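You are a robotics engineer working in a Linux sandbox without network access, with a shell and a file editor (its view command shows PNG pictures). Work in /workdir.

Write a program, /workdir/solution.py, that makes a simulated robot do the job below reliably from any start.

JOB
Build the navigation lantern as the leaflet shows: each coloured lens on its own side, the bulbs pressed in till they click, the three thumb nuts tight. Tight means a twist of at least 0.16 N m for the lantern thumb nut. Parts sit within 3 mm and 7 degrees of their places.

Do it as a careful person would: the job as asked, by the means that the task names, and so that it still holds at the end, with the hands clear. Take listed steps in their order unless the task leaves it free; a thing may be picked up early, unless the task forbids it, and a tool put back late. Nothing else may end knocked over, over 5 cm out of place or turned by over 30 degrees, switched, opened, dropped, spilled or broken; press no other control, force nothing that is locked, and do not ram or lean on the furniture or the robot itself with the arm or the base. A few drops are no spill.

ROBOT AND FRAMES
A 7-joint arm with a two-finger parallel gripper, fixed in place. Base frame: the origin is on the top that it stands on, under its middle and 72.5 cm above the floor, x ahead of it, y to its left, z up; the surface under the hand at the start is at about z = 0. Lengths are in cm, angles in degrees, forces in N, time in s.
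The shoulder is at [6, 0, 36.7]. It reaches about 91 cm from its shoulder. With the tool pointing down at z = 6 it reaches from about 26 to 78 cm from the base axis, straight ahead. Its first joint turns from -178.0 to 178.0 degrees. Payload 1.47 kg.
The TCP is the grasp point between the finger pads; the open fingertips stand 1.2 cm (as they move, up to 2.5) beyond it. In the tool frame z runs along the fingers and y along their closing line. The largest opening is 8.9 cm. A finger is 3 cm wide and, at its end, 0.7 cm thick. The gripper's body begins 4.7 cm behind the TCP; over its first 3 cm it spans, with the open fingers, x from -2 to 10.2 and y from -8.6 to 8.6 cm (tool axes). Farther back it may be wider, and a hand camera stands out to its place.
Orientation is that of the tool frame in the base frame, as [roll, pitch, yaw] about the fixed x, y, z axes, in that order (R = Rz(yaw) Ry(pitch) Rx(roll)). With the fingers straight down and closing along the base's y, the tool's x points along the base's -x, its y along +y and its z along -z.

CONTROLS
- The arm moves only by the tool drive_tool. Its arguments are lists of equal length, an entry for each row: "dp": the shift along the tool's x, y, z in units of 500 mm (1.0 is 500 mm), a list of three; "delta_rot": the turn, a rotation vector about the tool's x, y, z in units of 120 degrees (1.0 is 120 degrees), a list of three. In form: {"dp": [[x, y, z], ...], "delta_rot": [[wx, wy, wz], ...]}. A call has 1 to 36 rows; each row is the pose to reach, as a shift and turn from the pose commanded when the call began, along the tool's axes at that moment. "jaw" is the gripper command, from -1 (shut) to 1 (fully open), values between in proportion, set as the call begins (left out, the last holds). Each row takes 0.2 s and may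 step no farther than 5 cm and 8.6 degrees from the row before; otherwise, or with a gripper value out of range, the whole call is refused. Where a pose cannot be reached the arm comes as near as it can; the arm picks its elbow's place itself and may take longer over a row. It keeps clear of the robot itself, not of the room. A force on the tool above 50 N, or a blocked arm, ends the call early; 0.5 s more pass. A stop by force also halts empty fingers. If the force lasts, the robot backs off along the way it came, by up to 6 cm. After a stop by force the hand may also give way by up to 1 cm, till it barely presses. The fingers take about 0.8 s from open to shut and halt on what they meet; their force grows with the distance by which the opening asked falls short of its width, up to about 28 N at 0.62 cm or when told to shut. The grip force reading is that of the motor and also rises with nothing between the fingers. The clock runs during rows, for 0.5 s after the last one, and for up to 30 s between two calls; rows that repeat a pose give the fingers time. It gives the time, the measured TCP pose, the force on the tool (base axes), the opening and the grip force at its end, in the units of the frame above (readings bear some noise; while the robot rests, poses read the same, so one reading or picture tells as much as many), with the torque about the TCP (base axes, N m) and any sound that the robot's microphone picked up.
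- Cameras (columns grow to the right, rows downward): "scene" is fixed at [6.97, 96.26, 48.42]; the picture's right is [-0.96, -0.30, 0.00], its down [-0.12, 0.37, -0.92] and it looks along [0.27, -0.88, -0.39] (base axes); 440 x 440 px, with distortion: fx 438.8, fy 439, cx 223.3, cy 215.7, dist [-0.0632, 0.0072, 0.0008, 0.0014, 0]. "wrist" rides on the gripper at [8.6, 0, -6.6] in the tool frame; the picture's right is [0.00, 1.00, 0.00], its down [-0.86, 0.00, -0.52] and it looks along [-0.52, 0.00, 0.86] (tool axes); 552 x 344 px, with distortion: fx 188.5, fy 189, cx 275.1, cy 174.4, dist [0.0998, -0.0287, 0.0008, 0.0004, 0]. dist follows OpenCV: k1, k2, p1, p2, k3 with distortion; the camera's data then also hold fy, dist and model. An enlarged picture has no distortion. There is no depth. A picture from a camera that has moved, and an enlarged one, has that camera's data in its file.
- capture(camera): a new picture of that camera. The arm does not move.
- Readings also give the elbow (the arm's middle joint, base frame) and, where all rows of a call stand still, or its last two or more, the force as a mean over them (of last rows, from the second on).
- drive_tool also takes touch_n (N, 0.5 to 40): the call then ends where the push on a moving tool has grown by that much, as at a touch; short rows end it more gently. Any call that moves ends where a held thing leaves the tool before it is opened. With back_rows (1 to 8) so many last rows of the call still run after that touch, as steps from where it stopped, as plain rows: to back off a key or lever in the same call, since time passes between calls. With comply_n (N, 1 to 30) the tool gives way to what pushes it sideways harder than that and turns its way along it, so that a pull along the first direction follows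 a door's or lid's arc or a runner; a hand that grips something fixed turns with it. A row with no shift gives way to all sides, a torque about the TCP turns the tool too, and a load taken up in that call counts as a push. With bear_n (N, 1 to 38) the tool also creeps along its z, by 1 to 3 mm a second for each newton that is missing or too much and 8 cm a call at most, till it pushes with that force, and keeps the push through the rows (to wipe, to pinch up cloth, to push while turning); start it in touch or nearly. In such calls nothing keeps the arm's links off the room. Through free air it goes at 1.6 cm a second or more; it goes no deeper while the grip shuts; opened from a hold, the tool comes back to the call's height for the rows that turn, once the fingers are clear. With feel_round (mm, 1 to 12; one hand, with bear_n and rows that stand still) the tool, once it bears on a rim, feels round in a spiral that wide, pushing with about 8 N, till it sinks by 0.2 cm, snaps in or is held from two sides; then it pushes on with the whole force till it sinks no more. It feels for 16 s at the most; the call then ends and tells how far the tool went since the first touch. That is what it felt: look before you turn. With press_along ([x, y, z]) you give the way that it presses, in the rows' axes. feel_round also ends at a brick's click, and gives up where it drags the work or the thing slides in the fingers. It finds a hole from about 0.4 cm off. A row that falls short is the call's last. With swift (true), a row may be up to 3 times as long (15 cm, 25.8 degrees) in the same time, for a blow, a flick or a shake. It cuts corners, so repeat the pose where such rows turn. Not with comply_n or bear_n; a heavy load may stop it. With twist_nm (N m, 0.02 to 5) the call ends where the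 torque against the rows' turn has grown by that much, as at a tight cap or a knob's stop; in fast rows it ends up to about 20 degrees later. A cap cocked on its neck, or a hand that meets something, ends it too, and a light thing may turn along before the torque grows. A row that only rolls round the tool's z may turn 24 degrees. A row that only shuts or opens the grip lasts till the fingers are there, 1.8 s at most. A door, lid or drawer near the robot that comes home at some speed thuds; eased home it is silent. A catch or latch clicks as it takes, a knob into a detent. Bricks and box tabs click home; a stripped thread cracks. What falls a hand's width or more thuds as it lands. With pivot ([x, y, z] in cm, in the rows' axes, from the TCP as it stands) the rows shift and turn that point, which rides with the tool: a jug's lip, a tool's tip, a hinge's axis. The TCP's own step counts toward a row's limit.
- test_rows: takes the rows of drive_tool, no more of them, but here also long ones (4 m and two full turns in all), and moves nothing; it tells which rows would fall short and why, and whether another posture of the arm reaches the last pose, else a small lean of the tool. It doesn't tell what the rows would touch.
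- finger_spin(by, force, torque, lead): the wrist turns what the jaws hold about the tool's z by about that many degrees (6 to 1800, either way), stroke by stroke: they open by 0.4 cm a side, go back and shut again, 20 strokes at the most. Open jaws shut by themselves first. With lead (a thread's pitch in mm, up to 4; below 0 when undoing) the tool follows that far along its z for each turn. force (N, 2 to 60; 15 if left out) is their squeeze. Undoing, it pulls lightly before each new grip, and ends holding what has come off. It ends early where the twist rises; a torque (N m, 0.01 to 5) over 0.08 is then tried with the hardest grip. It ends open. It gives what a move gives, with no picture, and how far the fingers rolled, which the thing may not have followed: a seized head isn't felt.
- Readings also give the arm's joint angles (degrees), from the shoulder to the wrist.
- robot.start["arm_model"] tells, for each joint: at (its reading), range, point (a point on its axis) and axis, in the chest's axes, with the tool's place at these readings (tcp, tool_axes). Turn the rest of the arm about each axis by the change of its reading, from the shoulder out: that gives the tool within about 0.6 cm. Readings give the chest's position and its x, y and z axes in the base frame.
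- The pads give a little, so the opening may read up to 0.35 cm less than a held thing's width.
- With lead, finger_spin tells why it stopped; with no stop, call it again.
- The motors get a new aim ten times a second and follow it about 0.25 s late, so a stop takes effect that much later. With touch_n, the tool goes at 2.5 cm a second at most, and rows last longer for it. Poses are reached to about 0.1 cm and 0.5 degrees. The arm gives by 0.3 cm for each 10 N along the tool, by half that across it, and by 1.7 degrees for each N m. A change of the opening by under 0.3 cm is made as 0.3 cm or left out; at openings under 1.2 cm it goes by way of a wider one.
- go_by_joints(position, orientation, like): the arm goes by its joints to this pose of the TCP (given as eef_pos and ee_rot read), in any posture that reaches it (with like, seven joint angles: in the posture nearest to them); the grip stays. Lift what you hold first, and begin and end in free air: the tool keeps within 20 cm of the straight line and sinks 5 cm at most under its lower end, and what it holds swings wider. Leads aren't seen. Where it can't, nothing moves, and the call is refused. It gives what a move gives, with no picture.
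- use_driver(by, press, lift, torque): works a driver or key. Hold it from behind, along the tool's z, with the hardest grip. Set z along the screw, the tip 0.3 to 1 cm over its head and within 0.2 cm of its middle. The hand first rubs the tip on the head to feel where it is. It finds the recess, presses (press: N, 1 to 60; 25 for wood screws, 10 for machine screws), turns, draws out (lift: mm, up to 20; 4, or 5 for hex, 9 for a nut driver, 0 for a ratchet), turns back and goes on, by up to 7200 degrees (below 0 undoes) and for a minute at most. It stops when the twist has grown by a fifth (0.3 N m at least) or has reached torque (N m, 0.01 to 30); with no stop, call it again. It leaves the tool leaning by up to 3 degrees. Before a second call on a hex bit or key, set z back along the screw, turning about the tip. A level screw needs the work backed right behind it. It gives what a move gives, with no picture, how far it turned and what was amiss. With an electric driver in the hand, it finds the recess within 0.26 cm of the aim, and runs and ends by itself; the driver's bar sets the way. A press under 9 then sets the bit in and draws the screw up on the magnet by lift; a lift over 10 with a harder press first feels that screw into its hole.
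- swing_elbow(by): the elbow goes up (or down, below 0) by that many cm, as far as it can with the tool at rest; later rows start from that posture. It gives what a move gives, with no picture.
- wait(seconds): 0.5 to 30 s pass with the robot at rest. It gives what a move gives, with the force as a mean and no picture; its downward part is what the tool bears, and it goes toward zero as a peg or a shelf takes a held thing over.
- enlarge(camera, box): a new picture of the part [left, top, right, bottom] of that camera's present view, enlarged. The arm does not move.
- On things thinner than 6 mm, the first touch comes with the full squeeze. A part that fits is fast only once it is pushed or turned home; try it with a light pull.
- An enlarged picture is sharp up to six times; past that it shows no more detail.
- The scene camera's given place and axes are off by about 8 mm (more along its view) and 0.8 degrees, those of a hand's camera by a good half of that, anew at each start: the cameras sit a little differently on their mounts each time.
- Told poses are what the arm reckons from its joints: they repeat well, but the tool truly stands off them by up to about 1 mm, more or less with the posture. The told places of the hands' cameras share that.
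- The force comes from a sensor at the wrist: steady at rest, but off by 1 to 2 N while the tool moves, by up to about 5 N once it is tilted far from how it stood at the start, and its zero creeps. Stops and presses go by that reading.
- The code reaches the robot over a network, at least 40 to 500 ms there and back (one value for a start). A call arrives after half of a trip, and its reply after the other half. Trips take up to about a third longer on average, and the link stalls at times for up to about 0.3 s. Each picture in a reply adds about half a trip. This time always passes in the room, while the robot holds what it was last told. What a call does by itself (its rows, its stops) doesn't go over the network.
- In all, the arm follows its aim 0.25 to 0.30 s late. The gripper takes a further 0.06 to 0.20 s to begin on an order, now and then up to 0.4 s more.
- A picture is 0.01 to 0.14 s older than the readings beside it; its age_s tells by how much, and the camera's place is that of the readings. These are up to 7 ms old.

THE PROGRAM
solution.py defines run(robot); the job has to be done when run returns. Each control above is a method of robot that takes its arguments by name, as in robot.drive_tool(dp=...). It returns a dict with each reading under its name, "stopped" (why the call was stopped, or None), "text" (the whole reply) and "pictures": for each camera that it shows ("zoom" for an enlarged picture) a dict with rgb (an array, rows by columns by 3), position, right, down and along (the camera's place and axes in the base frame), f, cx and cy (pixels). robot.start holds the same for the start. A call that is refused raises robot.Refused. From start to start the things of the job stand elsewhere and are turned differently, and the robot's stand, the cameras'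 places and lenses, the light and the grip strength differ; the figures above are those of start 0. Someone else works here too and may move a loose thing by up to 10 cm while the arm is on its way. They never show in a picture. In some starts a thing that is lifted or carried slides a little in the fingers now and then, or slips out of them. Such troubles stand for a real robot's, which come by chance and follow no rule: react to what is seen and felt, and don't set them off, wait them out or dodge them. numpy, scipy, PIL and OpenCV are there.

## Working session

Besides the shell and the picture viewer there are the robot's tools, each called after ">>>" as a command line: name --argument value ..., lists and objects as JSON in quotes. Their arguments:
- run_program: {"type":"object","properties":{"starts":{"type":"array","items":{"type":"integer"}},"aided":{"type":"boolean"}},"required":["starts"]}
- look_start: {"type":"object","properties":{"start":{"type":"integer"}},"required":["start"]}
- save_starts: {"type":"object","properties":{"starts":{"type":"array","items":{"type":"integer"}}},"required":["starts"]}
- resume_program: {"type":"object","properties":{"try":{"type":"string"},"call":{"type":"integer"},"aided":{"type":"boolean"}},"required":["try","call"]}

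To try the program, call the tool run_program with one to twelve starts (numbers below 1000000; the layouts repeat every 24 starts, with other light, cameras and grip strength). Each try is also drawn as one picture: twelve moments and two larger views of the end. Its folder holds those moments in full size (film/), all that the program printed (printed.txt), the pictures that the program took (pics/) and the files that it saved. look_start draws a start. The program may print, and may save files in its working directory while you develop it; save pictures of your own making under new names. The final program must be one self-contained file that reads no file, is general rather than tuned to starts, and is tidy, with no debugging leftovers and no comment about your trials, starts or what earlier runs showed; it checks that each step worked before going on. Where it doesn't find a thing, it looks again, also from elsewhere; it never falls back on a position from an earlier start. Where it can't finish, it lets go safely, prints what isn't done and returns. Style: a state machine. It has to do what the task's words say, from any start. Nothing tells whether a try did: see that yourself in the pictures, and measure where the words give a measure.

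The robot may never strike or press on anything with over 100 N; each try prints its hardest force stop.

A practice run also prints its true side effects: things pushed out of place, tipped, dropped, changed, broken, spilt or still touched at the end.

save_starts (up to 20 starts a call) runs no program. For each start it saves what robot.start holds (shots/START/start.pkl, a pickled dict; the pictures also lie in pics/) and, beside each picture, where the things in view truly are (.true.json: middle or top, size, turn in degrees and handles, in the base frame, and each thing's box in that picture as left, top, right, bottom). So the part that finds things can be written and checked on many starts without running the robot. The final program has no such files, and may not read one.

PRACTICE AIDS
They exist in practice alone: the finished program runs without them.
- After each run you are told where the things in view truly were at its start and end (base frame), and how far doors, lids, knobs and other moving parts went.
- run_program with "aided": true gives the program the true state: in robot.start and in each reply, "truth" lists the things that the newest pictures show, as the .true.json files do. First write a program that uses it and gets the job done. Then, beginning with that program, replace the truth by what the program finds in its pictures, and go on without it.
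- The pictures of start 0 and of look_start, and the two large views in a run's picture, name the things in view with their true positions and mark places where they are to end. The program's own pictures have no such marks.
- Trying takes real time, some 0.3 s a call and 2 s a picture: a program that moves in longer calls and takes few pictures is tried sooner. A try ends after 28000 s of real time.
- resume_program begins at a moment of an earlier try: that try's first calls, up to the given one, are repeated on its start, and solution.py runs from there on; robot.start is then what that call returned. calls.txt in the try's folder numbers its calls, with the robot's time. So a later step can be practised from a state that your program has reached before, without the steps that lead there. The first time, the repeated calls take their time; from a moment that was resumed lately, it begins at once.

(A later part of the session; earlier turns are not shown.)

```bash
cd /workdir; cat src/c_shapes.py src/e_camera.py
```

```text
# --------------------------------------------------------------------------------------------------------- shapes

# A tint weighs the logarithms of red, green and blue so that it is higher on a thing than beside it. Its steps
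# depend neither on the exposure nor on the colour cast.
WHITE, DARK, RED, GREEN = (0, 0, 1), (-0.3, -0.4, -0.3), (0.6, -0.6, 0), (-0.6, 0.6, 0)
BRASS, YELLOW, BLUE, WOOD = (0.3, 0.4, -1), (0, 1, -1), (-1, 0, 1), (1, 0, -1)
LIGHT, ANY = (0.5, 0.5, 0), (0, 0, 0)

BOARD_TOP, CUP_TOP, PLATE_TOP, FLOOR_TOP, SOCKET_TOP = 0.9, 1.7, 1.2, 3.4, 4.6
DECK_SEAT, DECK_TOP, TOP_SEAT, NUT_SEAT, ROD_TOP = 7.9, 8.4, 12.9, 13.4, 15.0
ROD_RADIUS, SOCKET_RADIUS, SCREEN_RADIUS, THREAD_PITCH = 5.4, 2.8, 2.76, 0.1
RODS = (0.0, 112.5, -112.5)
PORT, STERN, STARBOARD = 56.25, 180.0, -56.25
HOLDERS = [(-11.0, y) for y in (-7.5, 0.5, 8.5)]
CUPS = [(-5.0, y) for y in (-8.5, -2.5, 3.5, 9.5)]


def spread(a, b, spacing):
    return np.linspace(a, b, max(2, math.ceil(abs(b - a) / spacing) + 1))


def block(xs, ys, zs, spacing=0.4):
    """Points on the faces of a box."""
    grid = np.stack(np.meshgrid(*[spread(*span, spacing) for span in (xs, ys, zs)], indexing='ij'), -1)
    outside = np.ones(grid.shape[:3], bool)
    outside[1:-1, 1:-1, 1:-1] = False
    return grid[outside]


def tube(inner, outer, low, high, half=180.0, at=(0, 0), spacing=0.4):
    """Points on the faces of a tube, or of its sector within half degrees of the x axis."""
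    rings = [polar(r, spread(-half, half, math.degrees(spacing / max(r, 0.2))), z)
             for r in spread(inner, outer, spacing) for z in spread(low, high, spacing)
             if r in (inner, outer) or z in (low, high)]
    return np.concatenate(rings) + [at[0], at[1], 0]


def edge(points, face, side, tint, marking):
    """Rows that describe an edge: point, the normals of the two faces that meet there, tint, and a flag.

    A marking shows whenever its first face is in view; any other edge shows only as part of the outline.
    """
    return np.hstack([points, *[np.broadcast_to(v, points.shape) for v in (face, side, tint)],
                      np.full((len(points), 1), float(marking))])


def around(radius, half=180.0):
    count = int(np.clip(radius * half / 8, 24, 60))
    return (np.arange(count) + 0.5) / count * 2 * half - half


def rim(radius, z, tint, face=1, side=1, marking=False, half=180.0, at=(0, 0)):
    """A round edge between a flat face (1 up, -1 down) and a curved one (1 outward, -1 inward)."""
    angles = around(radius, half)
    return edge(polar(radius, angles, z) + [at[0], at[1], 0], face * UP, side * polar(1, angles), tint, marking)


def flank(radius, heights, tint, half=180.0, at=(0, 0)):
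    """The lines along a cylinder, two of which are its outline from any side."""
    angles = np.arange(-half + 5, half, 10)
    return np.concatenate([edge(polar(radius, angles, z) + [at[0], at[1], 0], polar(1, angles - 5),
                                polar(1, angles + 5), tint, False) for z in heights])


def band(radius, z, side, tint):
    """The border of a stripe round a cylinder."""
    angles = around(radius)
    return edge(polar(radius, angles, z), polar(1, angles), side * UP, tint, True)


def straight(a, b, face, side, tint, marking=False, count=12):
    return edge(np.linspace(a, b, count + 2)[1:-1], face, side, tint, marking)


def rectangle(xs, ys, z, tint, face=1, marking=False, counts=(12, 12)):
    """The four edges of a level face."""
    return np.concatenate(
        [straight((xs[0], y, z), (xs[1], y, z), face * UP, (0, s, 0), tint, marking, counts[0])
         for y, s in zip(ys, (-1, 1))] +
        [straight((x, ys[0], z), (x, ys[1], z), face * UP, (s, 0, 0), tint, marking, counts[1])
         for x, s in zip(xs, (-1, 1))])


def ring_face(inner, outer, z, tint, face=1, half=180.0, at=(0, 0)):
    return np.concatenate([rim(outer, z, tint, face, 1, True, half, at), rim(inner, z, tint, face, -1, True, half, at)])


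def brick(xs, ys, zs, tint):
    """The twelve edges of a box."""
    return np.concatenate([rectangle(xs, ys, z, tint, face, counts=(12, 3)) for z, face in zip(zs, (-1, 1))] +
                          [straight((x, y, zs[0]), (x, y, zs[1]), (s, 0, 0), (0, t, 0), tint)
                           for x, s in zip(xs, (-1, 1)) for y, t in zip(ys, (-1, 1))])


# A paint bounds the logarithms of red over green, green over blue, and green. Its patch has a size and a height.
Paint = namedtuple('Paint', 'low high size height')
# A grip: a point between the pads, their closing line, the width there, how far the tips should pass the point,
# a cost that ranks it, and by how much the width may shrink as a part taken askew turns in the fingers.
Grip = namedtuple('Grip', 'point closing width depth cost play', defaults=(0.0, 0.0))
SHALLOW = -0.05  # the depth of a grip for which the tips feel their way down to what the part lies on


class Shape:
    """A kind of thing. Its own z is up, and zero at its foot.

    It has points on its surface, edges and a paint to find it by, the ways it may lie (rests), the ways to grip it,
    and the turns that leave it alike. A round shape is alike in any turn about its z; a slab is a flat top.
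    """

    def __init__(self, name, solids, edges, paint, rests=(), grips=(), alike=(), round_=False, slab=None):
        self.name, self.paint, self.grips, self.round, self.slab = name, paint, list(grips), round_, slab
        self.cloud, self.edges = np.concatenate(solids), np.concatenate(edges)
        self.middle = (self.cloud.min(0) + self.cloud.max(0)) / 2
        self.radius = norm(self.cloud - self.middle, axis=1).max()
        self.rests = [np.eye(4)] + list(rests)
        self.alike = [shift(*self.middle) @ turn @ shift(*-self.middle) for turn in [np.eye(4), *alike]]

    def lying(self, turn, spot):
        """The pose in which it is so turned and touches the level of the spot, its middle right over the spot."""
        foot = 0.0 if self.slab else apply(turn, self.cloud)[:, 2].min()
        return shift(*(spot - apply(turn, self.middle) * [1, 1, 0] - foot * UP)) @ turn

    def standard(self, pose):
        """Of the poses that look like this one the most upright, made quite upright if it nearly is."""
        pose = max((pose @ turn for turn in self.alike), key=lambda other: other[2, 2])
        axis, middle = pose[:3, 2], apply(pose, self.middle)
        tilt = angle_between(axis, UP)
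        if tilt < math.degrees(0.12 / self.radius):
            turn = spin(bearing(pose[:3, 0]))
        elif self.round:
            turn = spin(bearing(axis)) @ pitch(tilt)
        else:
            return pose
        return shift(*middle) @ turn @ shift(*-self.middle)


def across(z, width, depth, cost=0.0):
    """Grips across the z axis from all sides."""
    return [Grip(z * UP, polar(1, angle), width, depth, cost) for angle in range(0, 180, 15)]


def sector_lens(name, half, tint, paint, markings=()):
    """A curved lens. Its ribbed outside and its ends mirror the room, so only the other edges keep their tint."""
    edges = list(markings) + [flank(5.6, spread(0.5, 4.0, 0.5), ANY, half)]
    edges += [rim(r, z, colour, face, side, half=half - 1) for r, side, colour in ((5.2, -1, tint), (5.6, 1, ANY))
              for z, face in ((0, -1), (4.5, 1))]
    for end in (-half, half):
        outward, along = polar(1, end), polar(1, end + math.copysign(90, end))
        edges += [straight(polar(5.2, end, z), polar(5.6, end, z), face * UP, along, colour, marking, count)
                  for z, face in ((0, -1), (4.5, 1)) for colour, marking, count in ((tint, False, 3), (ANY, True, 6))]
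        edges += [straight(polar(r, end), polar(r, end, 4.5), side * outward, along, ANY)
                  for r, side in ((5.2, -1), (5.6, 1))]
        edges.append(straight(polar(5.6, end), polar(5.6, end, 4.5), along + 0.3 * outward, outward, ANY, True))
    grips = [Grip(polar(5.28, angle, 3.9), polar(1, angle), 0.64, 0.9, abs(angle) / 25)
             for angle in range(-40, 41, 10) if abs(angle) < half - 15]
    corner = polar(5.6, half, 3.2)
    if 2 * corner[1] < FULL_OPENING - 0.5:
        grips.append(Grip(corner * [1, 0, 1], polar(1, 90), 2 * corner[1], 1.0, 3.0))
    return Shape(name, [tube(5.2, 5.6, 0, 4.5, half)], edges, paint, [pitch(90), pitch(-90)], grips, [roll(180)])


def disc(name, tint, solids, edges, paint, grips):
    holes = [rim(0.36, 0.5, ANY, 1, -1, True, at=polar(ROD_RADIUS, angle)) for angle in RODS]
    return Shape(name, [tube(0, 6.6, 0, 0.5)] + solids, [rim(6.6, 0.5, tint), rim(6.6, 0, tint, -1)] + holes + edges,
                 paint, grips=grips)


def board(name, rails, solids, edges):
    border = block((-14, 14), (-13, 13), (BOARD_TOP, BOARD_TOP))
    return Shape(name, [border[(abs(border[:, :2]) > [13.9, 12.9]).any(1)]] + solids +
                 [block((x - 0.2, x + 0.2), (-0.2, 11.8), (1.2, 1.6)) for x in rails],
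                 [rectangle((-14, 14), (-13, 13), z, WOOD, face, counts=(24, 24))
                  for z, face in ((BOARD_TOP, 1), (0.1, -1))] + edges,
                 Paint((0.1, 0.24, 4.8), (0.26, 0.45, 5.5), 16, 1), slab=(14, 13, BOARD_TOP))


def lantern_base():
    sockets = [polar(SOCKET_RADIUS, angle) for angle in (PORT, STERN, STARBOARD)]
    rods = [polar(ROD_RADIUS, angle) for angle in RODS]
    border = block((-8.5, 8.5), (-8, 8), (PLATE_TOP, PLATE_TOP))
    solids = [border[(abs(border[:, :2]) > [8.4, 7.9]).any(1)], tube(0, 6.5, 3.0, FLOOR_TOP, spacing=0.5),
              tube(6.4, 6.5, 1.6, 3.0), tube(4.85, 5.95, 3.9, 4.0), tube(0, 0.8, 4.1, 4.2)]
    solids += [tube(0.8, 1.13, 3.8, SOCKET_TOP, at=at) for at in sockets]
    solids += [tube(0.3, 0.3, 4.0, ROD_TOP, at=at, spacing=0.3) for at in rods]
    solids += [apply(spin(angle), block((2.85, 4.25), (-0.5, 0.5), (4.2, 5.0))) for angle in RODS]
    rings = [ring_face(0.775, 1.125, SOCKET_TOP, WHITE, at=at) for at in sockets]
    plate = [rectangle((7.0, 8.35), (-4.55, 4.55), PLATE_TOP, (0.6, 0, 0), marking=True, counts=(4, 16)),
             rectangle((-8.5, 8.5), (-8, 8), PLATE_TOP + 0.05, BLUE, counts=(24, 24)),
             rectangle((-8.5, 8.5), (-8, 8), 0.25, BLUE, -1, counts=(24, 24))]
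    blue = Paint((-0.55, -0.36, 4.2), (-0.26, -0.16, 5.1), 13, 1.2)
    slab = (8.5, 8, PLATE_TOP)
    return (Shape('lantern base', solids, rings + plate, blue, slab=slab),
            Shape('sockets', solids, rings, WHITE_PAINT), Shape('plate', solids, plate, blue, slab=slab))


def leaflet():
    """A sloping sheet, known by its border and its dark pictures."""
    pictures = [(y, x) for x in (21.3, 12.8, 4.3) for y in (15.2, 5.1, -5.0, -15.0)][:9] + [(2.6, 5.0)]
    edges = np.concatenate([rectangle((0, 29.7), (-21, 21), 0, ANY, marking=True),
                            rectangle((1.2, 7.8), (-15.8, -9.4), 0, DARK, marking=True)] +
                           [rim(2.3, 0, DARK, marking=True, at=(x, y))[::2] for y, x in pictures])
    slope = shift(z=0.4) @ pitch(-60)
    edges[:, :9] = np.hstack([apply(slope, edges[:, :3]), apply(pitch(-60), edges[:, 3:6]),
                              apply(pitch(-60), edges[:, 6:9])])
    return Shape('leaflet', [apply(slope, block((-0.4, 29.7), (-21, 21), (0, 0), 0.7))], [edges],
                 Paint((-0.04, -0.01, 4.9), (0.05, 0.09, 5.45), 16, 12))


WHITE_PAINT = Paint((-0.035, -0.04, 5.33), (0.07, 0.12, 6), 3, 4)
BASE, SOCKETS, PLATE = lantern_base()
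LEAFLET = leaflet()
LENS_BOARD = board('lens board', (3.0, 9.0), [], [])
PARTS_BOARD = board(
    'parts board', (3.85, 9.85),
    [tube(0.81, 1.17, 1.3, CUP_TOP, at=at) for at in CUPS] +
    [block((x + s * 0.3, x + s * 0.68), (y - 1.2, y + 1.2), (1.3, 2.2)) for x, y in HOLDERS for s in (-1, 1)],
    [ring_face(0.81, 1.17, CUP_TOP, WHITE, at=at) for at in CUPS])
CUP_RINGS = Shape('cups', [PARTS_BOARD.cloud], [PARTS_BOARD.edges[PARTS_BOARD.edges[:, 12] > 0]], WHITE_PAINT)
BRUSH = Shape(
    'brush', [block((-8.3, 8.3), (-3.1, 3.1), (0, 2), 0.6), block((-7.7, 7.7), (-2.5, 2.5), (2, 4.6), 0.6)],
    [rim(0.47, 4.4, LIGHT, marking=True, at=(1.19 * i, 1.25 * (j - 1.5)))[(i + j) % 4::4]
     for i in range(-6, 7) for j in range(4)], Paint((-0.08, 0.12, 4.9), (0.08, 1.5, 6), 7, 4.4))
BULB = Shape(
    'bulb', [tube(0, 0.7, 0, 1.6), tube(0, 0.8, 1.6, 3.6)],
    [band(0.81, z + s * 0.15, s, YELLOW) for z in (2.05, 2.6, 3.15) for s in (-1, 1)] +
    [flank(0.81, (2.0, 2.1, 2.55, 2.65, 3.1, 3.2), ANY), flank(0.8, (1.75, 2.33, 2.88, 3.42), WHITE),
     flank(0.7, (0.25, 0.6, 0.95, 1.3), ANY), band(0.8, 1.6, -1, ANY), rim(0.78, 3.56, WHITE), rim(0.68, 0.02, ANY, -1)],
    Paint((-0.08, 0.2, 5.1), (0.085, 2, 6), 1, 2), [pitch(a) for a in (90, 70, 110, 180)],
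    across(2.6, 1.6, 0.6) + [Grip(1.8 * UP, UP, 3.6, 0.55, 1.0)], round_=True)
SCREEN = Shape(
    'light screen', [block((-1.85, 1.85), (-0.15, 0.15), (0, 4.3))],
    [rectangle((-1.85, 1.85), (-0.15, 0.15), 4.3, BLUE, marking=True, counts=(12, 4)),
     brick((-1.85, 1.85), (-0.15, 0.15), (0, 4.3), ANY)],
    Paint((-0.12, -0.12, 4.2), (0.22, 0.32, 4.9), 2, 2.5), [roll(a) for a in (90, 65, 30)],
    [Grip(z * UP, polar(1, 90), 0.3, 0.7) for z in (3.5, 0.8)] +
    [Grip(z * UP, polar(1, 0), 3.7, 0.7, 1.5) for z in (3.2, 1.1)] +
    [Grip(2.15 * UP, closing, width, SHALLOW, 3.0) for closing, width in ((polar(1, 0), 3.7), (UP, 4.3))],
    [spin(180), roll(180), pitch(180)])
RED_LENS = sector_lens('red port lens', 47.25, RED, Paint((0.7, -0.2, 3), (3, 0.7, 5), 3, 3.3))
GREEN_LENS = sector_lens('green starboard lens', 47.25, GREEN, Paint((-3, 0.35, 3.8), (-0.48, 2, 6), 3, 3.3))
WHITE_LENS = sector_lens('white stern lens', 58.5, ANY, WHITE_PAINT,
                         [ring_face(5.2, 5.6, z, WHITE, face, 57.5) for z, face in ((0, -1), (4.5, 1))])
DECK = disc('middle deck', DARK, [tube(2.9, 3.15, 0.8, 0.9), tube(0.8, 1.13, 0.9, 1.9)],
            [ring_face(0.775, 1.125, 1.9, WHITE)], Paint((-0.12, -0.15, 3.5), (0.05, 0.03, 4.55), 7, 2),
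            across(1.3, 2.2, 0.6))
ROUND_LENS = Shape(
    'round anchor lens', [tube(2.38, 2.8, 0, 4.5)],
    [ring_face(2.38, 2.8, 4.5, WHITE), ring_face(2.38, 2.8, 0, WHITE, -1), rim(2.8, 0, ANY, -1),
     flank(2.8, spread(0.9, 3.6, 0.3), ANY)], WHITE_PAINT, [pitch(90), pitch(13)], across(3.4, 5.6, 1.0),
    [roll(180)], round_=True)
TOP = disc('lantern top', ANY, [tube(0, 1.2, 0.9, 2.5)], [rim(1.17, 2.47, ANY), flank(1.2, (1.0, 1.5, 2.0), ANY)],
           Paint((-0.13, -0.16, 4.5), (0.01, -0.025, 5.2), 7, 2), across(1.6, 2.4, 0.7))
NUT = Shape(
    'thumb nut', [tube(0.33, 0.73, 0, 0.4), tube(0.33, 1.2, 0.4, 1.5)],
    [rim(1.16, 1.5, BRASS), rim(1.16, 0.4, BRASS, -1), flank(1.18, spread(0.55, 1.35, 0.2), BRASS),
     rim(0.32, 1.5, ANY, 1, -1, True), rim(0.32, 0, ANY, -1, -1, True), rim(0.72, 0, ANY, -1, 1, True)],
    Paint((0.08, 0.55, 3.5), (0.6, 2, 5.1), 1.3, 1.8), [pitch(a) for a in (90, 25, 50, 135, 180)],
    across(0.95, 2.35, 0.55) + across(1.25, 2.35, 0.4, 1.0) + [Grip(0.75 * UP, UP, 1.5, 0.6, 1.5)], round_=True)


# --------------------------------------------------------------------------------------------------------- camera

class Camera:
    """The wrist camera: its told place on the tool, and the correction to that which calibration finds."""

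    def __init__(self, robot, arm):
        self.robot, self.arm = robot, arm
        first = robot.start['pictures']['wrist']
        self.f, self.centre = first['f'], np.array([first['cx'], first['cy']])
        self.size = np.array(first['rgb'].shape[1::-1])
        self.mounts = [inv(arm.pose) @ told_pose(first)]
        self.mount, self.correction = self.mounts[0], np.eye(4)

    def shoot(self, point, radius):
        """An enlarged picture of what lies within the radius of the point.

        The camera's told place is steadier than the tool's, so the arm takes its bearings from each picture.
        """
        x, y, depth = apply(inv(self.arm.pose @ self.mount @ self.correction), point)
        depth = max(depth, 3.0)
        middle = np.clip(self.centre + self.f * np.array([x, y]) / depth, 30, self.size - 30)
        half = max(self.f * radius / depth * (1 + (x * x + y * y) / depth ** 2), 30)
        box = np.concatenate([np.maximum(middle - half, 0), np.minimum(middle + half, self.size)])
        shot = self.robot.enlarge(camera='wrist', box=[int(v) for v in box])['pictures']['zoom']
        if self.arm.pose is not self.arm.aim:
            self.mounts.append(inv(self.arm.pose) @ told_pose(shot))
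            mean = np.mean(self.mounts, 0)
            self.mount = rigid(mean[:3, 3], turn_of(mean))
        self.arm.pose = self.arm.aim = told_pose(shot) @ inv(self.mount)
        return Picture(shot, self, self.arm.pose, self.arm.opening)


def told_pose(shot):
    return rigid(shot['position'], turn_of(np.column_stack([shot['right'], shot['down'], shot['along']])))


class Picture:
    """An enlarged picture, as the logarithm of its colours."""

    def __init__(self, shot, camera, tool, opening):
        self.log = np.log(shot['rgb'].astype(np.float32) + 12)
        self.f, self.centre = shot['f'], np.array([shot['cx'], shot['cy']])
        self.size = np.array(self.log.shape[1::-1])
        self.told, self.camera, self.tool, self.opening = told_pose(shot), camera, tool, opening
        self.number = DEBUG.number()  # DEBUG

    @property
    def pose(self):
        return self.told @ self.camera.correction

    @property
    def eye(self):
        return self.pose[:3, 3]

    def project(self, points, pose=None):
        """The pixels and depths of the points."""
        seen = apply(inv(self.pose if pose is None else pose), points)
        depth = np.maximum(seen[..., 2], 1.0)
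        return self.centre + self.f * seen[..., :2] / depth[..., None], depth

    def sample(self, pixels, image=None):
        return cv2.remap(self.log if image is None else image, pixels.astype(np.float32), None, cv2.INTER_LINEAR,
                         borderMode=cv2.BORDER_REPLICATE)

    def on_level(self, pixels, height):
        """The points at that height which the pixels show."""
        rays = np.insert((pixels - self.centre) / self.f, 2, 1, axis=-1) @ self.pose[:3, :3].T
        return self.eye + rays * (height - self.eye[2]) / np.minimum(rays[..., 2:], -0.01)

    def shows(self, points, border=4):
        """Which of the points are in the picture and not behind a finger."""
        pixels, depth = self.project(points)
        inside = ((pixels > border) & (pixels < self.size - border)).all(-1) & (depth > 1)
        low, high, _ = hand_boxes(self.opening + 0.15 if self.opening > 1 else 0, self.opening + 0.3)
        eye = apply(inv(self.tool), self.eye)
        rays = apply(inv(self.tool), points)[..., None, :] - eye + 1e-9
        a, b = (low[:12] - eye) / rays, (high[:12] - eye) / rays
        enter, leave = np.minimum(a, b).max(-1), np.maximum(a, b).min(-1)
        return inside & ~((enter < leave) & (enter < 1) & (leave > 0)).any(-1)
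```

```bash
cd /workdir; cat src/f_fit.py; cat dev/debug.py; cat dev/mk.sh dev/ed.py dev/lg.sh dev/rp.py dev/rs.py; ls dev; ls
```

```text
# ---------------------------------------------------------------------------------------------------------- seeing

Outline = namedtuple('Outline', 'points pixels normals tints scale facing')


def outline(edges, pose, picture, obstacles=None):
    """The edges that the picture should show: own points, pixels, outward normals, tints, pixels per cm.

    With them comes the number of edges that face the camera, whether they show or not.
    """
    points, face, side = apply(pose, edges[:, :3]), edges[:, 3:6] @ pose[:3, :3].T, edges[:, 6:9] @ pose[:3, :3].T
    view, marking = unit(picture.eye - points), edges[:, 12] > 0
    facing, siding = (face * view).sum(1), (side * view).sum(1)
    turned = np.flatnonzero(np.where(marking, facing > 0.25, facing * siding < 0))
    keep = turned[picture.shows(points[turned])]
    if obstacles and len(keep):
        keep = keep[~obstacles.hides(points[keep], picture.eye)]
    points, face, side = points[keep], face[keep], side[keep]
    pixels, depth = picture.project(points)
    normals = unit(picture.project(points + 0.01 * unit(np.cross(face, side)))[0] - pixels)[:, ::-1] * [1, -1]
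    outward = picture.project(points + 0.01 * (side + face * ~marking[keep, None]))[0] - pixels
    normals *= np.sign((normals * outward).sum(1))[:, None]
    return Outline(edges[keep, :3], pixels, normals, edges[keep, 9:12], picture.f / depth, len(turned))


def contrast(steps, tints):
    """How much the tint drops in steps of colour (edges x samples x 3); for the tint ANY, how large they are."""
    return np.where(tints.any(1)[:, None], np.einsum('nkc,nc->nk', steps, tints), norm(steps, axis=2) * 0.6)


def crossings(picture, seen, reach):
    """Colour steps across each edge, within the reach: their offsets in pixels, and strengths from 0 to 1."""
    stride = np.maximum(reach * seen.scale / 16, 0.7)[:, None]
    offsets = np.arange(-19, 20) * stride
    pixels = seen.pixels[:, None] + offsets[..., None] * seen.normals[:, None]
    along = seen.normals[:, None, ::-1] * [1.5, -1.5]
    colours = sum(picture.sample(pixels + k * along) for k in (-1, 0, 1)) / 3
    steps = contrast(-6 * gaussian_filter1d(colours, 1.5, axis=1, order=1, mode='nearest'), seen.tints)
    before, at, after = steps[:, :-2], steps[:, 1:-1], steps[:, 2:]
    peak = (at > before) & (at >= after) & (at > 0)
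    fine = np.where(peak, (before - after) / np.minimum(2 * (before - 2 * at + after), -1e-9), 0)
    return offsets[:, 1:-1] + fine * stride, peak * at ** 2 / (at ** 2 + 0.15 ** 2)


def support(shape, pose, pictures, obstacles=None):
    """The share of the shape's edges that the pictures bear out."""
    shares, needed = [], 1 if shape.grips else len(shape.edges) / 2
    for picture in pictures:
        seen = outline(shape.edges, pose, picture, obstacles)
        needed = max(needed, seen.facing * (0.25 if obstacles else 0.8))
        if len(seen.points):
            offsets, strengths = crossings(picture, seen, 0.0)
            width = np.maximum(0.06 * seen.scale, 1.2)[:, None]
            shares += list((strengths * np.exp(-0.5 * (offsets / width) ** 2)).max(1))
    return float(np.sum(shares) / max(len(shares), needed))


def fit(shape, pose, pictures, slack, reach=0.4, frame=None, obstacles=None, camera_slack=(0,) * 6):
    """The pose that lays the shape's edges best on those in the pictures.

    The slack tells how far the pose may be off, along and about the axes of the frame (by default the room's axes
    at the shape's middle). With a camera slack, the camera's correction is fitted as well.
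    """
    frame = rigid(apply(pose, shape.middle)) if frame is None else frame
    camera, slack = pictures[0].camera, np.concatenate([slack, camera_slack])
    free, own, correction = np.flatnonzero(slack), inv(frame) @ pose, camera.correction

    def poses(change):
        return frame @ rigid(change[:3], change[3:6]) @ own, correction @ rigid(change[6:9], change[9:])

    def shifts(change):
        at, corrected = poses(change)
        return np.concatenate([((picture.project(apply(at, seen.points), picture.told @ corrected)[0] - seen.pixels)
                                * seen.normals).sum(1) for picture, seen in views])

    change = np.zeros(12)
    for width in np.geomspace(reach, 0.04, 2 + max(0, round(2 * math.log(reach / 0.04)))):
        views = [(picture, outline(shape.edges, pose, picture, obstacles)) for picture in pictures]
        views = [(picture, seen) for picture, seen in views if len(seen.points)]
        if not views:
            break
        offsets, strengths = map(np.concatenate, zip(*[crossings(*view, 2.5 * width) for view in views]))
        scale = np.concatenate([seen.scale for _, seen in views])
        slope = np.stack([shifts(change + 0.01 * np.eye(12)[i]) * 100 for i in free], 1)
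        spread_px, step = np.maximum(width * scale, 1.0)[:, None], np.zeros(len(free))
        for _ in range(4):
            belief = strengths * np.exp(-0.5 * ((offsets - (slope @ step)[:, None]) / spread_px) ** 2)
            belief /= belief.sum(1, keepdims=True) + 0.1
            weight = 1 / (np.maximum(0.05 * scale, 1.0) ** 2 + spread_px[:, 0] ** 2)
            step = np.linalg.solve(
                slope.T @ (slope * (weight * belief.sum(1))[:, None]) + np.diag(slack[free] ** -2.0),
                slope.T @ (weight * (belief * offsets).sum(1)) - change[free] / slack[free] ** 2)
        change[free] += step
        pose, camera.correction = poses(change)
    return pose


def scan(shape, poses, picture, grain, span):
    """Slides each pose over a level grid, span to either side; gives (score, pose) at the best place of each."""
    ticks = np.arange(-round(span / grain), round(span / grain) + 1) * grain
    grid = np.stack([*np.meshgrid(ticks, ticks), np.zeros((len(ticks),) * 2)], -1).reshape(-1, 3)
    found, blurred = [], None
    for pose in poses:
        seen = outline(shape.edges, pose, picture)
        if len(seen.points) < max(10, 0.4 * seen.facing):
            continue
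        some = np.linspace(0, len(seen.points) - 1, min(len(seen.points), 90)).astype(int)
        width = max(0.75 * grain * seen.scale.mean(), 1.0)
        blurred = cv2.GaussianBlur(picture.log, None, 0.5 * width) if blurred is None else blurred
        pixels = picture.project(apply(pose, seen.points[some])[:, None] + grid)[0]
        across = width * seen.normals[some, None]
        steps = contrast(picture.sample(pixels - across, blurred) - picture.sample(pixels + across, blurred),
                         seen.tints[some])
        scores = (steps / (abs(steps) + 0.3)).mean(0)
        found.append((scores.max(), rigid(grid[scores.argmax()]) @ pose))
    return sorted(found, key=lambda item: -item[0])


def patches(shape, picture, known, height=None):
    """Where the picture shows patches of the shape's paint and size beside the known things: (weight, spot)."""
    paint, cell = shape.paint, min(shape.paint.size / 5, 0.5)
    red, green, blue = cv2.split(cv2.GaussianBlur(picture.log, None, 0.7))
    painted = cv2.inRange(cv2.merge([red - green, green - blue, green]), paint.low, paint.high)
    for cloud in [STAND] + [thing.cloud for thing in known]:
        pixels, depth = picture.project(cloud[::3])
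        if depth.min() > 1:
            cv2.fillConvexPoly(painted, cv2.convexHull(pixels.round().astype(np.int32)), 0)
    corners = np.clip(picture.on_level(picture.size * CORNERS[:4, 1:], 0.0), *WORKSPACE)
    xs, ys = [np.arange(low, high + cell, cell) for low, high in zip(corners.min(0)[:2], corners.max(0))]
    spots = np.stack(np.broadcast_arrays(xs, ys[:, None], height or paint.height), -1)
    seen = cv2.remap(painted, picture.project(spots)[0].astype(np.float32), None, cv2.INTER_LINEAR) / np.float32(255)
    size = paint.size / cell
    heap = cv2.GaussianBlur(seen, None, 0.6 * size, borderType=cv2.BORDER_CONSTANT)
    heap -= 0.7 * cv2.GaussianBlur(seen, None, 1.5 * size, borderType=cv2.BORDER_CONSTANT)
    tops = (heap == cv2.dilate(heap, np.ones((int(size) * 2 + 1,) * 2))) & (heap > 0.06)
    return [patch for patch, shown in zip(zip(heap[tops], spots[tops]), picture.shows(spots[tops])) if shown]


def locate(shape, spot, pictures, obstacles, span=None):
    """The likeliest pose of the shape near the spot, whichever way it lies, and the support for it.

    A part lies on the floor of the obstacles; without them, at the spot's height.
    """
    grain, scenery = max(0.2, shape.radius / 22), not shape.grips
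    step = math.degrees(1.6 * grain / shape.radius)
    tried = []
    for rest in shape.rests:
        level = obstacles.floor(spot) if obstacles else spot[2] - np.ptp(apply(rest, shape.cloud)[:, 2]) / 2
        foot = spot * [1, 1, 0] + (0 if scenery else level) * UP
        angles = [0] if shape.round and abs(rest[2, 2]) > 0.99 else np.arange(0, 360, step)
        poses, limit = [shape.lying(spin(angle) @ rest, foot) for angle in angles], len(tried) + 4
        for _, pose in scan(shape, poses, pictures[0], grain, span or 0.6 + 0.4 * shape.radius):
            if len(tried) < limit and all(unlikeness(shape, pose, other) > 4 * grain for other in tried[limit - 4:]):
                tried.append(pose)
    slack = (2, 2, 0.05, 0, 0, 5) if scenery else (1, 1, 1, 15, 15, 15) if len(pictures) > 1 else (1, 1, 0.4, 6, 6, 10)
    poses = [fit(shape, pose, pictures, slack, 2.5 * grain) for pose in tried]
    return max([(support(shape, pose, pictures), pose) for pose in poses], key=lambda item: item[0], default=(0, None))


def unlikeness(shape, a, b):
    """How far the shape's farthest point lies from where it would be in the other pose."""
    ends = np.outer([shape.cloud[:, 2].min(), shape.cloud[:, 2].max()], UP) if shape.round else shape.cloud[::23]
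    return min(norm(apply(a @ turn, ends) - apply(b, ends), axis=1).max() for turn in shape.alike)


class DEBUG:
    import pickle, time
    count, trace, clock, t0, quiet = 0, [], 0, time.time(), False

    @classmethod
    def number(c):
        c.count += 1
        return c.count - 1

    @classmethod
    def fmt(c, v):
        if isinstance(v, np.ndarray) and v.shape == (4, 4):
            return '(%.2f %.2f %.2f|h%.1f t%.1f)' % (*v[:3, 3], bearing(v[:3, 0]), angle_between(v[:3, 2], UP))
        if isinstance(v, np.ndarray):
            return '[' + ' '.join('%.3g' % (round(x, 2) + 0) for x in v.ravel()) + ']'
        return '%.2f' % v if isinstance(v, float) else str(v)

    @classmethod
    def say(c, *a):
        if not c.quiet:
            with open('log.txt', 'a') as f:
                f.write('%d/%d ' % (c.clock, c.time.time() - c.t0) + ' '.join(map(c.fmt, a)) + '\n')

    @classmethod
    def note(c, label, shape, pose, pictures, *a):
        if c.quiet:
            return
        c.say('#%d' % len(c.trace), label, shape.name, pose, *a)
        c.trace.append((label, shape.name, pose, [(p.number, p.told, p.f, p.centre, p.tool, p.opening) for p in pictures], pictures[0].camera.correction))
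        c.pickle.dump(c.trace, open('trace.pkl', 'wb'))

    @classmethod
    def reply(c, r):
        c.clock = r.get('clock', c.clock)
        known = ('clock', 'eef_pos', 'ee_rot', 'ft_force', 'wrist_torque', 'opening', 'gripper_force', 'joint angles', 'elbow', 'chest', 'mean force', 'picture', 'text', 'arm_model', 'truth', 'joints allow')
        odd = [(k + ": " + str(v))[:(140 if "reach" in k else 60)] for k, v in r.items() if not k.startswith(known) and v is not None]
        if odd:
            c.say('   >', np.array(r['eef_pos']), 'F', np.array(r['ft_force']), 'op', r['opening'], *odd)

    points, RESUME, EARLY, CAP = [], None, False, 5400

    @classmethod
    def watch(c):
        if c.time.time() - c.t0 > c.CAP:
            raise Stuck('real time cap')

    @classmethod
    def checkpoint(c, b, why):
        m = b.mover; ts = m.things; ix = lambda t: ts.index(t) if t in ts else None
        c.points.append(dict(why=why, clock=c.clock, things=[(t.shape.name, t.pose) for t in ts], seated=[ix(t) for t in b.seated], thing=ix(b.thing),
                             mounts=list(m.camera.mounts), mount=m.camera.mount, correction=m.camera.correction, aim=b.arm.aim, opening=b.arm.opening, joints=b.arm.joints,
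                             held=m.held and (ix(m.held.thing), m.held.pose, tuple(m.held.grip)), last_seen=list(b.last_seen)))
        c.say('checkpoint', len(c.points) - 1)
        c.pickle.dump(c.points, open('points.pkl', 'wb'))

    @classmethod
    def restore(c, b, p):
        by = {v.name: v for v in globals().values() if isinstance(v, Shape)}
        m = b.mover; m.things[:] = [Thing(by[n], pose) for n, pose in p['things']]
        b.seated = [m.things[i] for i in p['seated']]; b.thing = None if p['thing'] is None else m.things[p['thing']]
        m.camera.mounts, m.camera.mount, m.camera.correction = p['mounts'], p['mount'], p['correction']
        b.arm.aim, b.last_seen, b.surveyed = p['aim'], p['last_seen'], True

    @classmethod
    def resume(c, b):
        if c.RESUME:
            c.restore(b, c.pickle.loads(c.RESUME))
            return State.CHOOSE
#!/bin/bash
# lib.py always; "d": solution.py with logging; "f": final solution.py
cd /workdir; cat src/[a-z]_*.py dev/debug.py > lib.py
if [ "$1" = d ]; then cp lib.py solution.py; fi
if [ "$1" = f ]; then cat src/[a-z]_*.py | grep -v '# DEBUG$' > solution.py; fi
def sub(f,a,b):
    f='/workdir/src/'+[n for n in __import__('os').listdir('/workdir/src') if n.startswith(f)][0]
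    s=open(f).read(); assert s.count(a)==1,(f,a,s.count(a)); open(f,'w').write(s.replace(a,b))
#!/bin/bash
# lg.sh RUN from-regex count width [drop-regex]
sed -E "s/stopped: stopped in row/row/; s/: the force on the tool changed.*//; s/^([0-9]+)\/[0-9]+/\1/; s/starboard |lantern |light |anchor //" /workdir/runs/$1/log.txt | grep -vE '> .* op [0-9.]+$|checkpoint' | awk -v r="$2" 'f||$0~r{f=1;print}' | grep -vE "${5:-^$}" | head -${3:-60} | cut -c1-${4:-170}
from off import *
import pickle
class R:
    class Refused(Exception): pass
def builder(run,k):
    d=glob.glob(f'/workdir/runs/{run}')[0]; s=int(d.split('start')[-1])
    r=R(); r.start=pickle.load(open(f'/workdir/shots/{s%24}/start.pkl','rb'))
    b=Builder(r); p=pickle.load(open(d+'/points.pkl','rb'))[k]; DEBUG.restore(b,p)
    b.arm.pose=b.arm.aim; b.arm.joints=p['joints']; b.arm.opening=p['opening']
    if p['held']: i,pose,g=p['held']; b.mover.held=Held(b.mover.things[i],pose,Grip(*g),pose)
    return b
"""rs.py RUN checkpoint: builds a solution.py that resumes there, prints the call number"""
import sys,glob,pickle,re,os
d=glob.glob(f'/workdir/runs/{sys.argv[1]}')[0]; p=pickle.load(open(d+'/points.pkl','rb'))[int(sys.argv[2])]
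os.system('/workdir/dev/mk.sh d')
open('/workdir/solution.py','a').write(f'\nDEBUG.RESUME={pickle.dumps(p)!r}\n')
print(p['why'],p['clock'],len(p['seated']))
for l in open(d+'/calls.txt'):
    m=re.findall(r'[\d.]+',l)
    if len(m)>1 and abs(float(m[1])-p['clock'])<1.5: print(l.strip()[:100])
ba0.py
ba1.py
cal.py
cal0.pkl
cal1.pkl
cal11.pkl
cal17.pkl
cal2.pkl
cal2.py
cal3.pkl
cal3.py
cal4.pkl
cal4.py
cal5.py
cal6.pkl
cal8.pkl
chain.py
col.py
collect.py
debug.py
e1.py
e1x.py
e2.py
e3.py
e30.py
ed.py
exp.py
exp2.py
geo1.py
grid.py
ih.py
ih2.pkl
ih2.py
ih3.py
ih4.pkl
ih4.py
ih5.pkl
ih5.py
kin0.py
ld.py
lf.py
lg.sh
map1.py
map2.py
map3.py
map4.py
mk.sh
mo.py
mot.py
obs.pkl
off.py
ov.py
parts0.pkl
parts1.pkl
parts11.pkl
parts17.pkl
parts2.pkl
parts3.pkl
parts4.pkl
parts6.pkl
parts8.pkl
pb0.pkl
pb1.pkl
pb11.pkl
pb17.pkl
pb2.pkl
pb3.pkl
pb4.pkl
pb6.pkl
pb8.pkl
pk.py
pl.py
pl2.py
rp.py
rs.py
sc1.py
sc2.py
sc3.pkl
sc3.py
scenery0.pkl
scenery1.pkl
scenery11.pkl
scenery17.pkl
scenery2.pkl
scenery3.pkl
scenery4.pkl
scenery6.pkl
scenery8.pkl
sheet.py
solution_027.py
sv.py
sv2.py
t1.py
t10.py
t11.py
t12.py
t13.py
t14.py
t15.py
t16.py
t17.py
t18.py
t2.py
t3.py
t4.py
t4b.py
t5.py
t6.py
t7.py
t8.py
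t9.py
tw.py
vis0.py
dev
lib.py
pics
runs
shots
solution.py
src
start0
tl.py
```

```bash
cd /workdir; ls runs | tail -14; for r in runs/029*start24 runs/029*start39; do grep -nE "lower to -0.[35] with (22|36)|snap|sound" $r/log.txt | head -14 | cut -c1-200; done; grep -h "snap" runs/029*/log.txt | head -3 | cut -c1-300
```

```text
027_start8
028_start6
029_start24
029_start25
029_start28
029_start29
029_start30
029_start33
029_start39
029_start41
029_start42
029_start43
029_start45
029_start46
52:161/347    > [34.1 9.29 7.92] F [-7.9 0 23.2] op 1.59 heard: snap
114:295/587    > [36.3 -7.3 8.09] F [0.2 0.1 0] op 2.43 heard: snap
161/347    > [34.1 9.29 7.92] F [-7.9 0 23.2] op 1.59 heard: snap
145/298    > [37.1 7.84 7.71] F [-3.2 0.3 8.3] op 1.55 heard: snap
196/393    > [32.6 5.55 7.73] F [-4.3 -0.7 12.1] op 1.59 heard: snap
```

```bash
cd /workdir; d=$(ls -d runs/029*start24); ls $d; cat $d/printed.txt | head; head -c 1500 $d/calls.txt; ls shots/0 shots/0/pics; cat shots/0/pics/*wrist*.true.json | head -c 1500
```

```text
calls.txt
film
film.png
log.txt
pics
points.pkl
printed.txt
solution.py
trace.pkl
The lantern is built and its three nuts are tight.
1 1.4 s drive_tool
2 5.3 s go_by_joints
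3 5.6 s enlarge
4 8.4 s go_by_joints
5 8.7 s enlarge
6 10.8 s go_by_joints
7 11.1 s enlarge
8 20.6 s drive_tool
9 20.9 s enlarge
10 22.0 s enlarge
11 24.3 s drive_tool
12 24.5 s enlarge
13 27.1 s drive_tool
14 27.5 s enlarge
15 31.3 s drive_tool
16 31.6 s enlarge
17 34.9 s drive_tool
18 35.2 s enlarge
19 40.4 s drive_tool
20 41.5 s drive_tool
21 41.8 s enlarge
22 44.9 s drive_tool
23 45.1 s enlarge
24 56.1 s drive_tool
25 57.2 s drive_tool
26 57.6 s enlarge
27 58.0 s enlarge
28 58.4 s enlarge
29 58.8 s enlarge
30 59.3 s enlarge
31 60.5 s enlarge
32 61.8 s enlarge
33 64.5 s enlarge
34 67.3 s enlarge
35 68.5 s enlarge
36 69.8 s enlarge
37 72.2 s enlarge
38 76.7 s drive_tool
39 77.0 s enlarge
40 80.3 s drive_tool
41 80.6 s enlarge
42 87.1 s drive_tool
43 88.8 s drive_tool
44 90.4 s go_by_joints
45 90.7 s enlarge
46 91.3 s enlarge
47 91.7 s enlarge
48 92.1 s enlarge
49 92.7 s enlarge
50 93.9 s enlarge
51 95.0 s enlarge
52 96.2 s enlarge
53 97.2 s enlarge
54 98.3 s enlarge
55 99.4 s enlarge
56 100.6 s enlarge
57 101.6 s enlarge
58 102.5 s enlarge
59 103.3 s enlarge
60 104.2 s enlarge
61 105.9 s enlarge
62 107.6 s enlarge
63 110.9 s drive_tool
64 111.2 s enlarge
65 114.5 s drive_tool
66 114.8 s enlarge
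67 117.5 s drive_tool
68 117.7 s enlarge
69 121.2 s drive_tool
70 121.4 s enlarge
71 124.1 s drive_tool
72 124.5 s enlarge
73 127.8 s drive_tool
74 128.0 s enlarge
75 132.8 s drive_tool
76 136.1 s drive_tool
77 136.4 s enlarge
78 139.3 s drive_shots/0:
pics
start.pkl

shots/0/pics:
000_scene.json
000_scene.png
000_scene.true.json
000_wrist.json
000_wrist.png
000_wrist.true.json
{"time_s": 0.0, "things": [{"name": "lantern base", "centre": [32.4, 7.0, 7.5], "size": [16.0, 17.0, 15.0], "yaw": 88.0, "tilt": 0, "foot_top_z": [0.0, 15.0], "box": [189, -2, 304, 81]}, {"name": "red port lens", "centre": [20.5, 23.0, 3.2], "size": [8.2, 2.1, 4.5], "yaw": -90.0, "tilt": 0, "foot_top_z": [0.9, 5.4]}, {"name": "light screen", "centre": [20.5, -10.5, 3.1], "size": [3.7, 0.3, 4.3], "yaw": -90.0, "tilt": 0, "foot_top_z": [0.9, 5.2]}, {"name": "white stern lens", "centre": [26.6, 25.5, 3.2], "size": [9.6, 2.9, 4.5], "yaw": 85.0, "tilt": 0, "foot_top_z": [0.9, 5.4]}, {"name": "light screen", "centre": [20.5, -18.5, 3.1], "size": [3.7, 0.3, 4.3], "yaw": -90.0, "tilt": 0, "foot_top_z": [0.9, 5.2]}, {"name": "green starboard lens", "centre": [20.5, 36.5, 3.2], "size": [8.2, 2.1, 4.5], "yaw": -90.0, "tilt": 0, "foot_top_z": [0.9, 5.4]}, {"name": "light screen", "centre": [20.5, -26.5, 3.1], "size": [3.7, 0.3, 4.3], "yaw": -90.0, "tilt": 0, "foot_top_z": [0.9, 5.2]}, {"name": "middle deck", "centre": [39.3, -15.4, 2.6], "size": [13.2, 13.0, 1.9], "yaw": -90.0, "tilt": 0, "foot_top_z": [1.6, 3.5], "box": [57, 9, 157, 110]}, {"name": "round anchor lens", "centre": [40.0, 21.6, 3.2], "size": [5.6, 5.6, 4.5], "yaw": 105.0, "tilt": 0, "foot_top_z": [0.9, 5.4], "box": [322, 51, 368, 95]}, {"name": "lantern top", "centre": [37.6, 43.0, 2.6], "size": [13.2, 13.0, 2.5], "yaw": 38.0, "tilt": 12, "foot_top_z":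 [-0.5, 5.8], "box": [442, -5, 535, 98]}, {"name": "lantern bulb", "cent
```

```bash
cd /workdir; sed -n 40,125p runs/029_start24/log.txt | cut -c1-175
```

```text
136/300 #33 last look bulb (26.45 -21.50 0.96|h114.4 t0.1) 0.85 [-0.07 -0.07 0]
140/305 closed 1.59 1.60 lean 0.06
142/308 == CARRY 0
142/311 #34 in hand bulb (26.44 -21.50 5.49|h114.2 t0.4) 0.74 0.75 0 [0.01 0.02 -0.05] [0.44 -0.37 0.09]
147/319 == SEAT 0
147/323 #35 in hand bulb (34.08 9.26 16.47|h148.1 t1.0) 0.83 0.83 0 [-0.01 0.01 -0.03] [1.19 -0.13 0.09]
147/325 #36 sight sockets (32.35 7.02 0.04|h-1.7 t0.0) 0.94 [-0.02 0.01 0] [0 0 0]
155/334 lower to 1.85 with 4 at 1.89 [-0.4 0.3 0.1]
155/337 #37 in hand bulb (33.88 9.23 5.33|h148.6 t0.8) 0.81 0.81 0 [-0.03 0.02 0.01] [0.48 -0.08 0.08]
155/340 #38 sight sockets (32.33 6.99 0.04|h-1.6 t0.0) 0.76 [-0.04 -0.02 0] [0 0 0.06]
158/342 lower to 1.55 with 4 at 1.54 [-0.4 0.2 0.4]
160/345 lower to -0.30 with 22 at 0.06 [-4.5 -1 17.9]
161/347    > [34.1 9.29 7.92] F [-7.9 0 23.2] op 1.59 heard: snap
161/347 lower to -0.50 with 36 at -0.07 [-7.9 0 23.2]
164/351 == CHECK 0
164/352 #39 check bulb (33.99 9.28 3.55|h148.3 t0.6) 0.90 [0.01 -0.01 0.07] 0.08
164/352 == CHOOSE 1
164/352 checkpoint 1
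175/364 #40 inspect bulb (33.27 -35.09 0.80|h-86.5 t89.2) 0.81 [0.81 0.81]
175/379 == PICK 1
187/389 #41 last look bulb (33.19 -35.11 0.79|h-168.6 t89.1) 0.82 [-0.07 -0.03 -0.01]
192/393 closed 1.59 1.60 lean 49.14
193/395 == CARRY 1
193/398 #42 in hand bulb (33.20 -35.17 5.12|h-179.6 t88.6) 0.76 0.76 0 [-0.09 0.01 0.08] [-0.07 -0.37 0.04]
205/416 == PARK 1
205/419 #43 in hand bulb (26.69 36.87 5.23|h-120.0 t1.5) 0.68 0.70 0 [0.02 0.06 -0.03] [0.09 -1.76 -0.18]
209/425    > [27.6 38.5 4.43] F [-0.8 -0.3 1.1] op 1.59 stopped: stopped in row 9: the force on the tool changed by  stopped in row 9: the force on the tool changed by as much
209/425 lower to -0.30 with 3 at 0.03 [-0.8 -0.3 1.1]
212/430 == CHOOSE 1
212/430 checkpoint 2
220/441 #44 inspect bulb (26.74 36.94 0.92|h-141.7 t1.3) 0.79 [0.79 0.77]
220/450 == PICK 1
231/460 #45 last look bulb (26.63 36.89 0.92|h-141.7 t0.1) 0.83 [-0.07 -0.03 0]
235/464 closed 1.59 1.60 lean 0.09
237/466 == CARRY 1
237/471 #46 in hand bulb (26.56 36.83 5.36|h-141.4 t0.3) 0.75 0.75 0 [-0.09 -0.03 0.05] [0.38 0.19 0.03]
242/477 == SEAT 1
242/480 #47 in hand bulb (29.62 7.17 16.41|h-137.0 t0.5) 0.74 0.74 0 [0.06 0 -0.03] [0.48 -0.48 -0.07]
242/482 #48 sight sockets (32.35 6.99 0.04|h-1.7 t0.0) 0.96 [-0.02 -0.02 0] [0 0 -0.01]
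250/491 lower to 1.85 with 4 at 1.85 [-0.6 0.1 0.1]
250/496 #49 in hand bulb (29.45 7.01 5.31|h-136.6 t0.3) 0.79 0.79 0 [0.05 -0.03 0] [-0.08 -0.49 -0.08]
250/499 #50 sight sockets (32.33 6.98 0.04|h-1.7 t0.0) 0.90 [-0.04 -0.03 0] [0 0 -0.05]
253/501 lower to 1.55 with 4 at 1.57 [-0.5 0 0]
255/505    > [29.6 7.06 8.14] F [-0.8 0.1 0.1] op 1.55 stopped: stopped in row 4: the force on the tool changed by  stopped in row 4: the force on the tool changed by as much 
255/505 lower to -0.30 with 22 at 0.16 [-0.8 0.1 0.1]
256/507 lower to -0.50 with 36 at 0.05 [-6.9 -1.2 26.9]
260/514 == CHECK 1
260/515 #51 check bulb (29.58 7.08 3.68|h-136.7 t0.6) 0.90 [0.01 -0.01 0.19] 0.19
260/515 == CHOOSE 2
260/515 checkpoint 3
268/525 #52 inspect bulb (30.51 -16.61 1.70|h-76.5 t88.5) 0.85 [0.85 0.84]
268/536 == PICK 2
279/545 #53 last look bulb (30.51 -16.60 1.70|h-156.6 t88.5) 0.88 [0 0.01 0]
284/550 closed 3.59 3.60 lean 1.47
285/552 == CARRY 2
285/557 #54 in hand bulb (30.54 -16.47 6.11|h159.3 t88.9) 0.88 0.88 0 [-0.11 -0.03 0.03] [0.49 -1.23 -0.36]
294/574 travel True [21 26 36 137 -40 26 61] [61 20 0 139 -3 20 34]
296/576 == PARK 2
296/578 #55 in hand bulb (25.74 38.36 6.29|h-52.6 t89.6) 0.86 0.86 0 [-0.11 -0.04 0.02] [0.45 -1.13 -0.37]
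300/584 lower to 0.00 with 3 at 0.00 [-0.3 -0.2 0]
303/588 == CHOOSE 2
303/588 checkpoint 4
309/597 #56 inspect bulb (26.11 38.52 1.79|h-14.0 t89.3) 0.84 [0.84 0.84]
309/600 == PICK 2
321/613 #57 last look bulb (26.12 38.43 1.78|h-60.5 t89.4) 0.84 [0.01 -0.1 -0.01]
326/619 closed 1.55 1.60 lean 39.42
327/622 == CARRY 2
327/625 #58 in hand bulb (26.06 38.41 6.15|h-59.4 t86.6) 0.75 0.79 0 [0 0 0.05] [-0.71 2.87 -0.64]
337/640 == PARK 2
337/643 #59 in hand bulb (26.72 36.73 5.55|h160.5 t2.8) 0.88 0.91 0 [0.02 -0.01 0.05] [-0.09 0.63 -0.07]
341/652    > [29 36 4.16] F [0 0 0.6] op 1.55 stopped: stopped in row 10: the force on the tool changed by stopped in row 10: the force on the tool changed by as much 
341/652 lower to -0.30 with 3 at 0.00 [0 0 0.6]
343/655 == CHOOSE 2
343/655 checkpoint 5
350/666 #60 inspect bulb (26.63 36.78 1.02|h-4.4 t1.0) 0.82 [0.82 0.81]
350/669 == PICK 2
358/677 #61 last look bulb (26.70 36.82 1.02|h-4.4 t0.1) 0.86 [0.04 0.04 0]
362/683 closed 1.59 1.60 lean 0.07
363/687 == CARRY 2
363/689 #62 in hand bulb (26.74 36.76 5.38|h-4.3 t0.2) 0.76 0.76 0 [-0.02 0.01 0.12] [0.21 0.02 -0.01]
368/695 == SEAT 2
368/697 #63 in hand bulb (33.86 4.57 16.55|h-46.8 t0.7) 0.78 0.78 0 [0 0.02 0.09] [-0.13 -0.01 -0.01]
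368/699 #64 sight sockets (32.34 6.98 0.04|h-1.6 t0.0) 0.90 [-0.02 -0.03 0] [0 0 0.08]
376/708 lower to 1.85 with 4 at 1.89 [-0.3 0 0.2]
376/710 #65 in hand bulb (33.86 4.66 5.43|h-46.3 t0.6) 0.81 0.81 0 [0.04 0.02 0.04] [0.3 -0.45 -0.01]
376/713 #66 sight sockets (32.34 6.98 0.04|h-1.7 t0.0) 0.55 [-0.03 -0.03 0] [0 0 -0.08]
```

```bash
cd /workdir; grep -E "^[0-9]+ 25[0-9]\.[0-9]" runs/029_start24/calls.txt; for r in runs/029*; do grep -B2 "snap" $r/log.txt | grep -E "snap" | sed -E 's/stopped.*heard/STOP heard/' | cut -c1-90 | sed "s/^/${r: -2} /"; done
```

```text
129 250.2 s drive_tool
130 250.5 s enlarge
131 252.0 s enlarge
132 253.2 s drive_tool
133 255.1 s drive_tool
134 256.2 s drive_tool
135 258.8 s drive_tool
24 161/347    > [34.1 9.29 7.92] F [-7.9 0 23.2] op 1.59 heard: snap
28 145/298    > [37.1 7.84 7.71] F [-3.2 0.3 8.3] op 1.55 heard: snap
28 196/393    > [32.6 5.55 7.73] F [-4.3 -0.7 12.1] op 1.59 heard: snap
39 295/587    > [36.3 -7.3 8.09] F [0.2 0.1 0] op 2.43 heard: snap
42 131/323    > [28.9 -35.3 7.92] F [-1.2 1.8 6.1] op 1.61 heard: snap
```

```bash
cd /workdir; cat > solution.py <<'EOF'
import numpy as np
from scipy.spatial.transform import Rotation as R
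def run(robot):
    r = robot.start
    def show(r): print(r['clock'], r['eef_pos'], r['ee_rot'], r['ft_force'], r['wrist_torque'], r['opening'], r.get('heard'), r['stopped'])
    show(r)
    rot = R.from_euler('xyz', r['ee_rot'], True).as_matrix()
    for k in range(14):
        f = np.array(r['ft_force'])
        d = np.array([0.012 * f[0], 0.012 * f[1], -0.15])
        r = robot.drive_tool(dp=[list(rot.T @ d / 50)], delta_rot=[[0, 0, 0]])
        show(r)
        if r.get('heard'): print(r['text'])
        if r['ft_force'][2] > 42: break
    r = robot.drive_tool(dp=[list(rot.T @ np.array([0, 0, 1.2]) / 50)], delta_rot=[[0, 0, 0]]); show(r)
    r = robot.drive_tool(dp=[[0, 0, 0]], delta_rot=[[0, 0, 0]], jaw=-0.4); show(r)
    r = robot.drive_tool(dp=[list(rot.T @ np.array([0, 0, 4]) / 50)], delta_rot=[[0, 0, 0]]); show(r)
EOF
```

```text
(no output)
```

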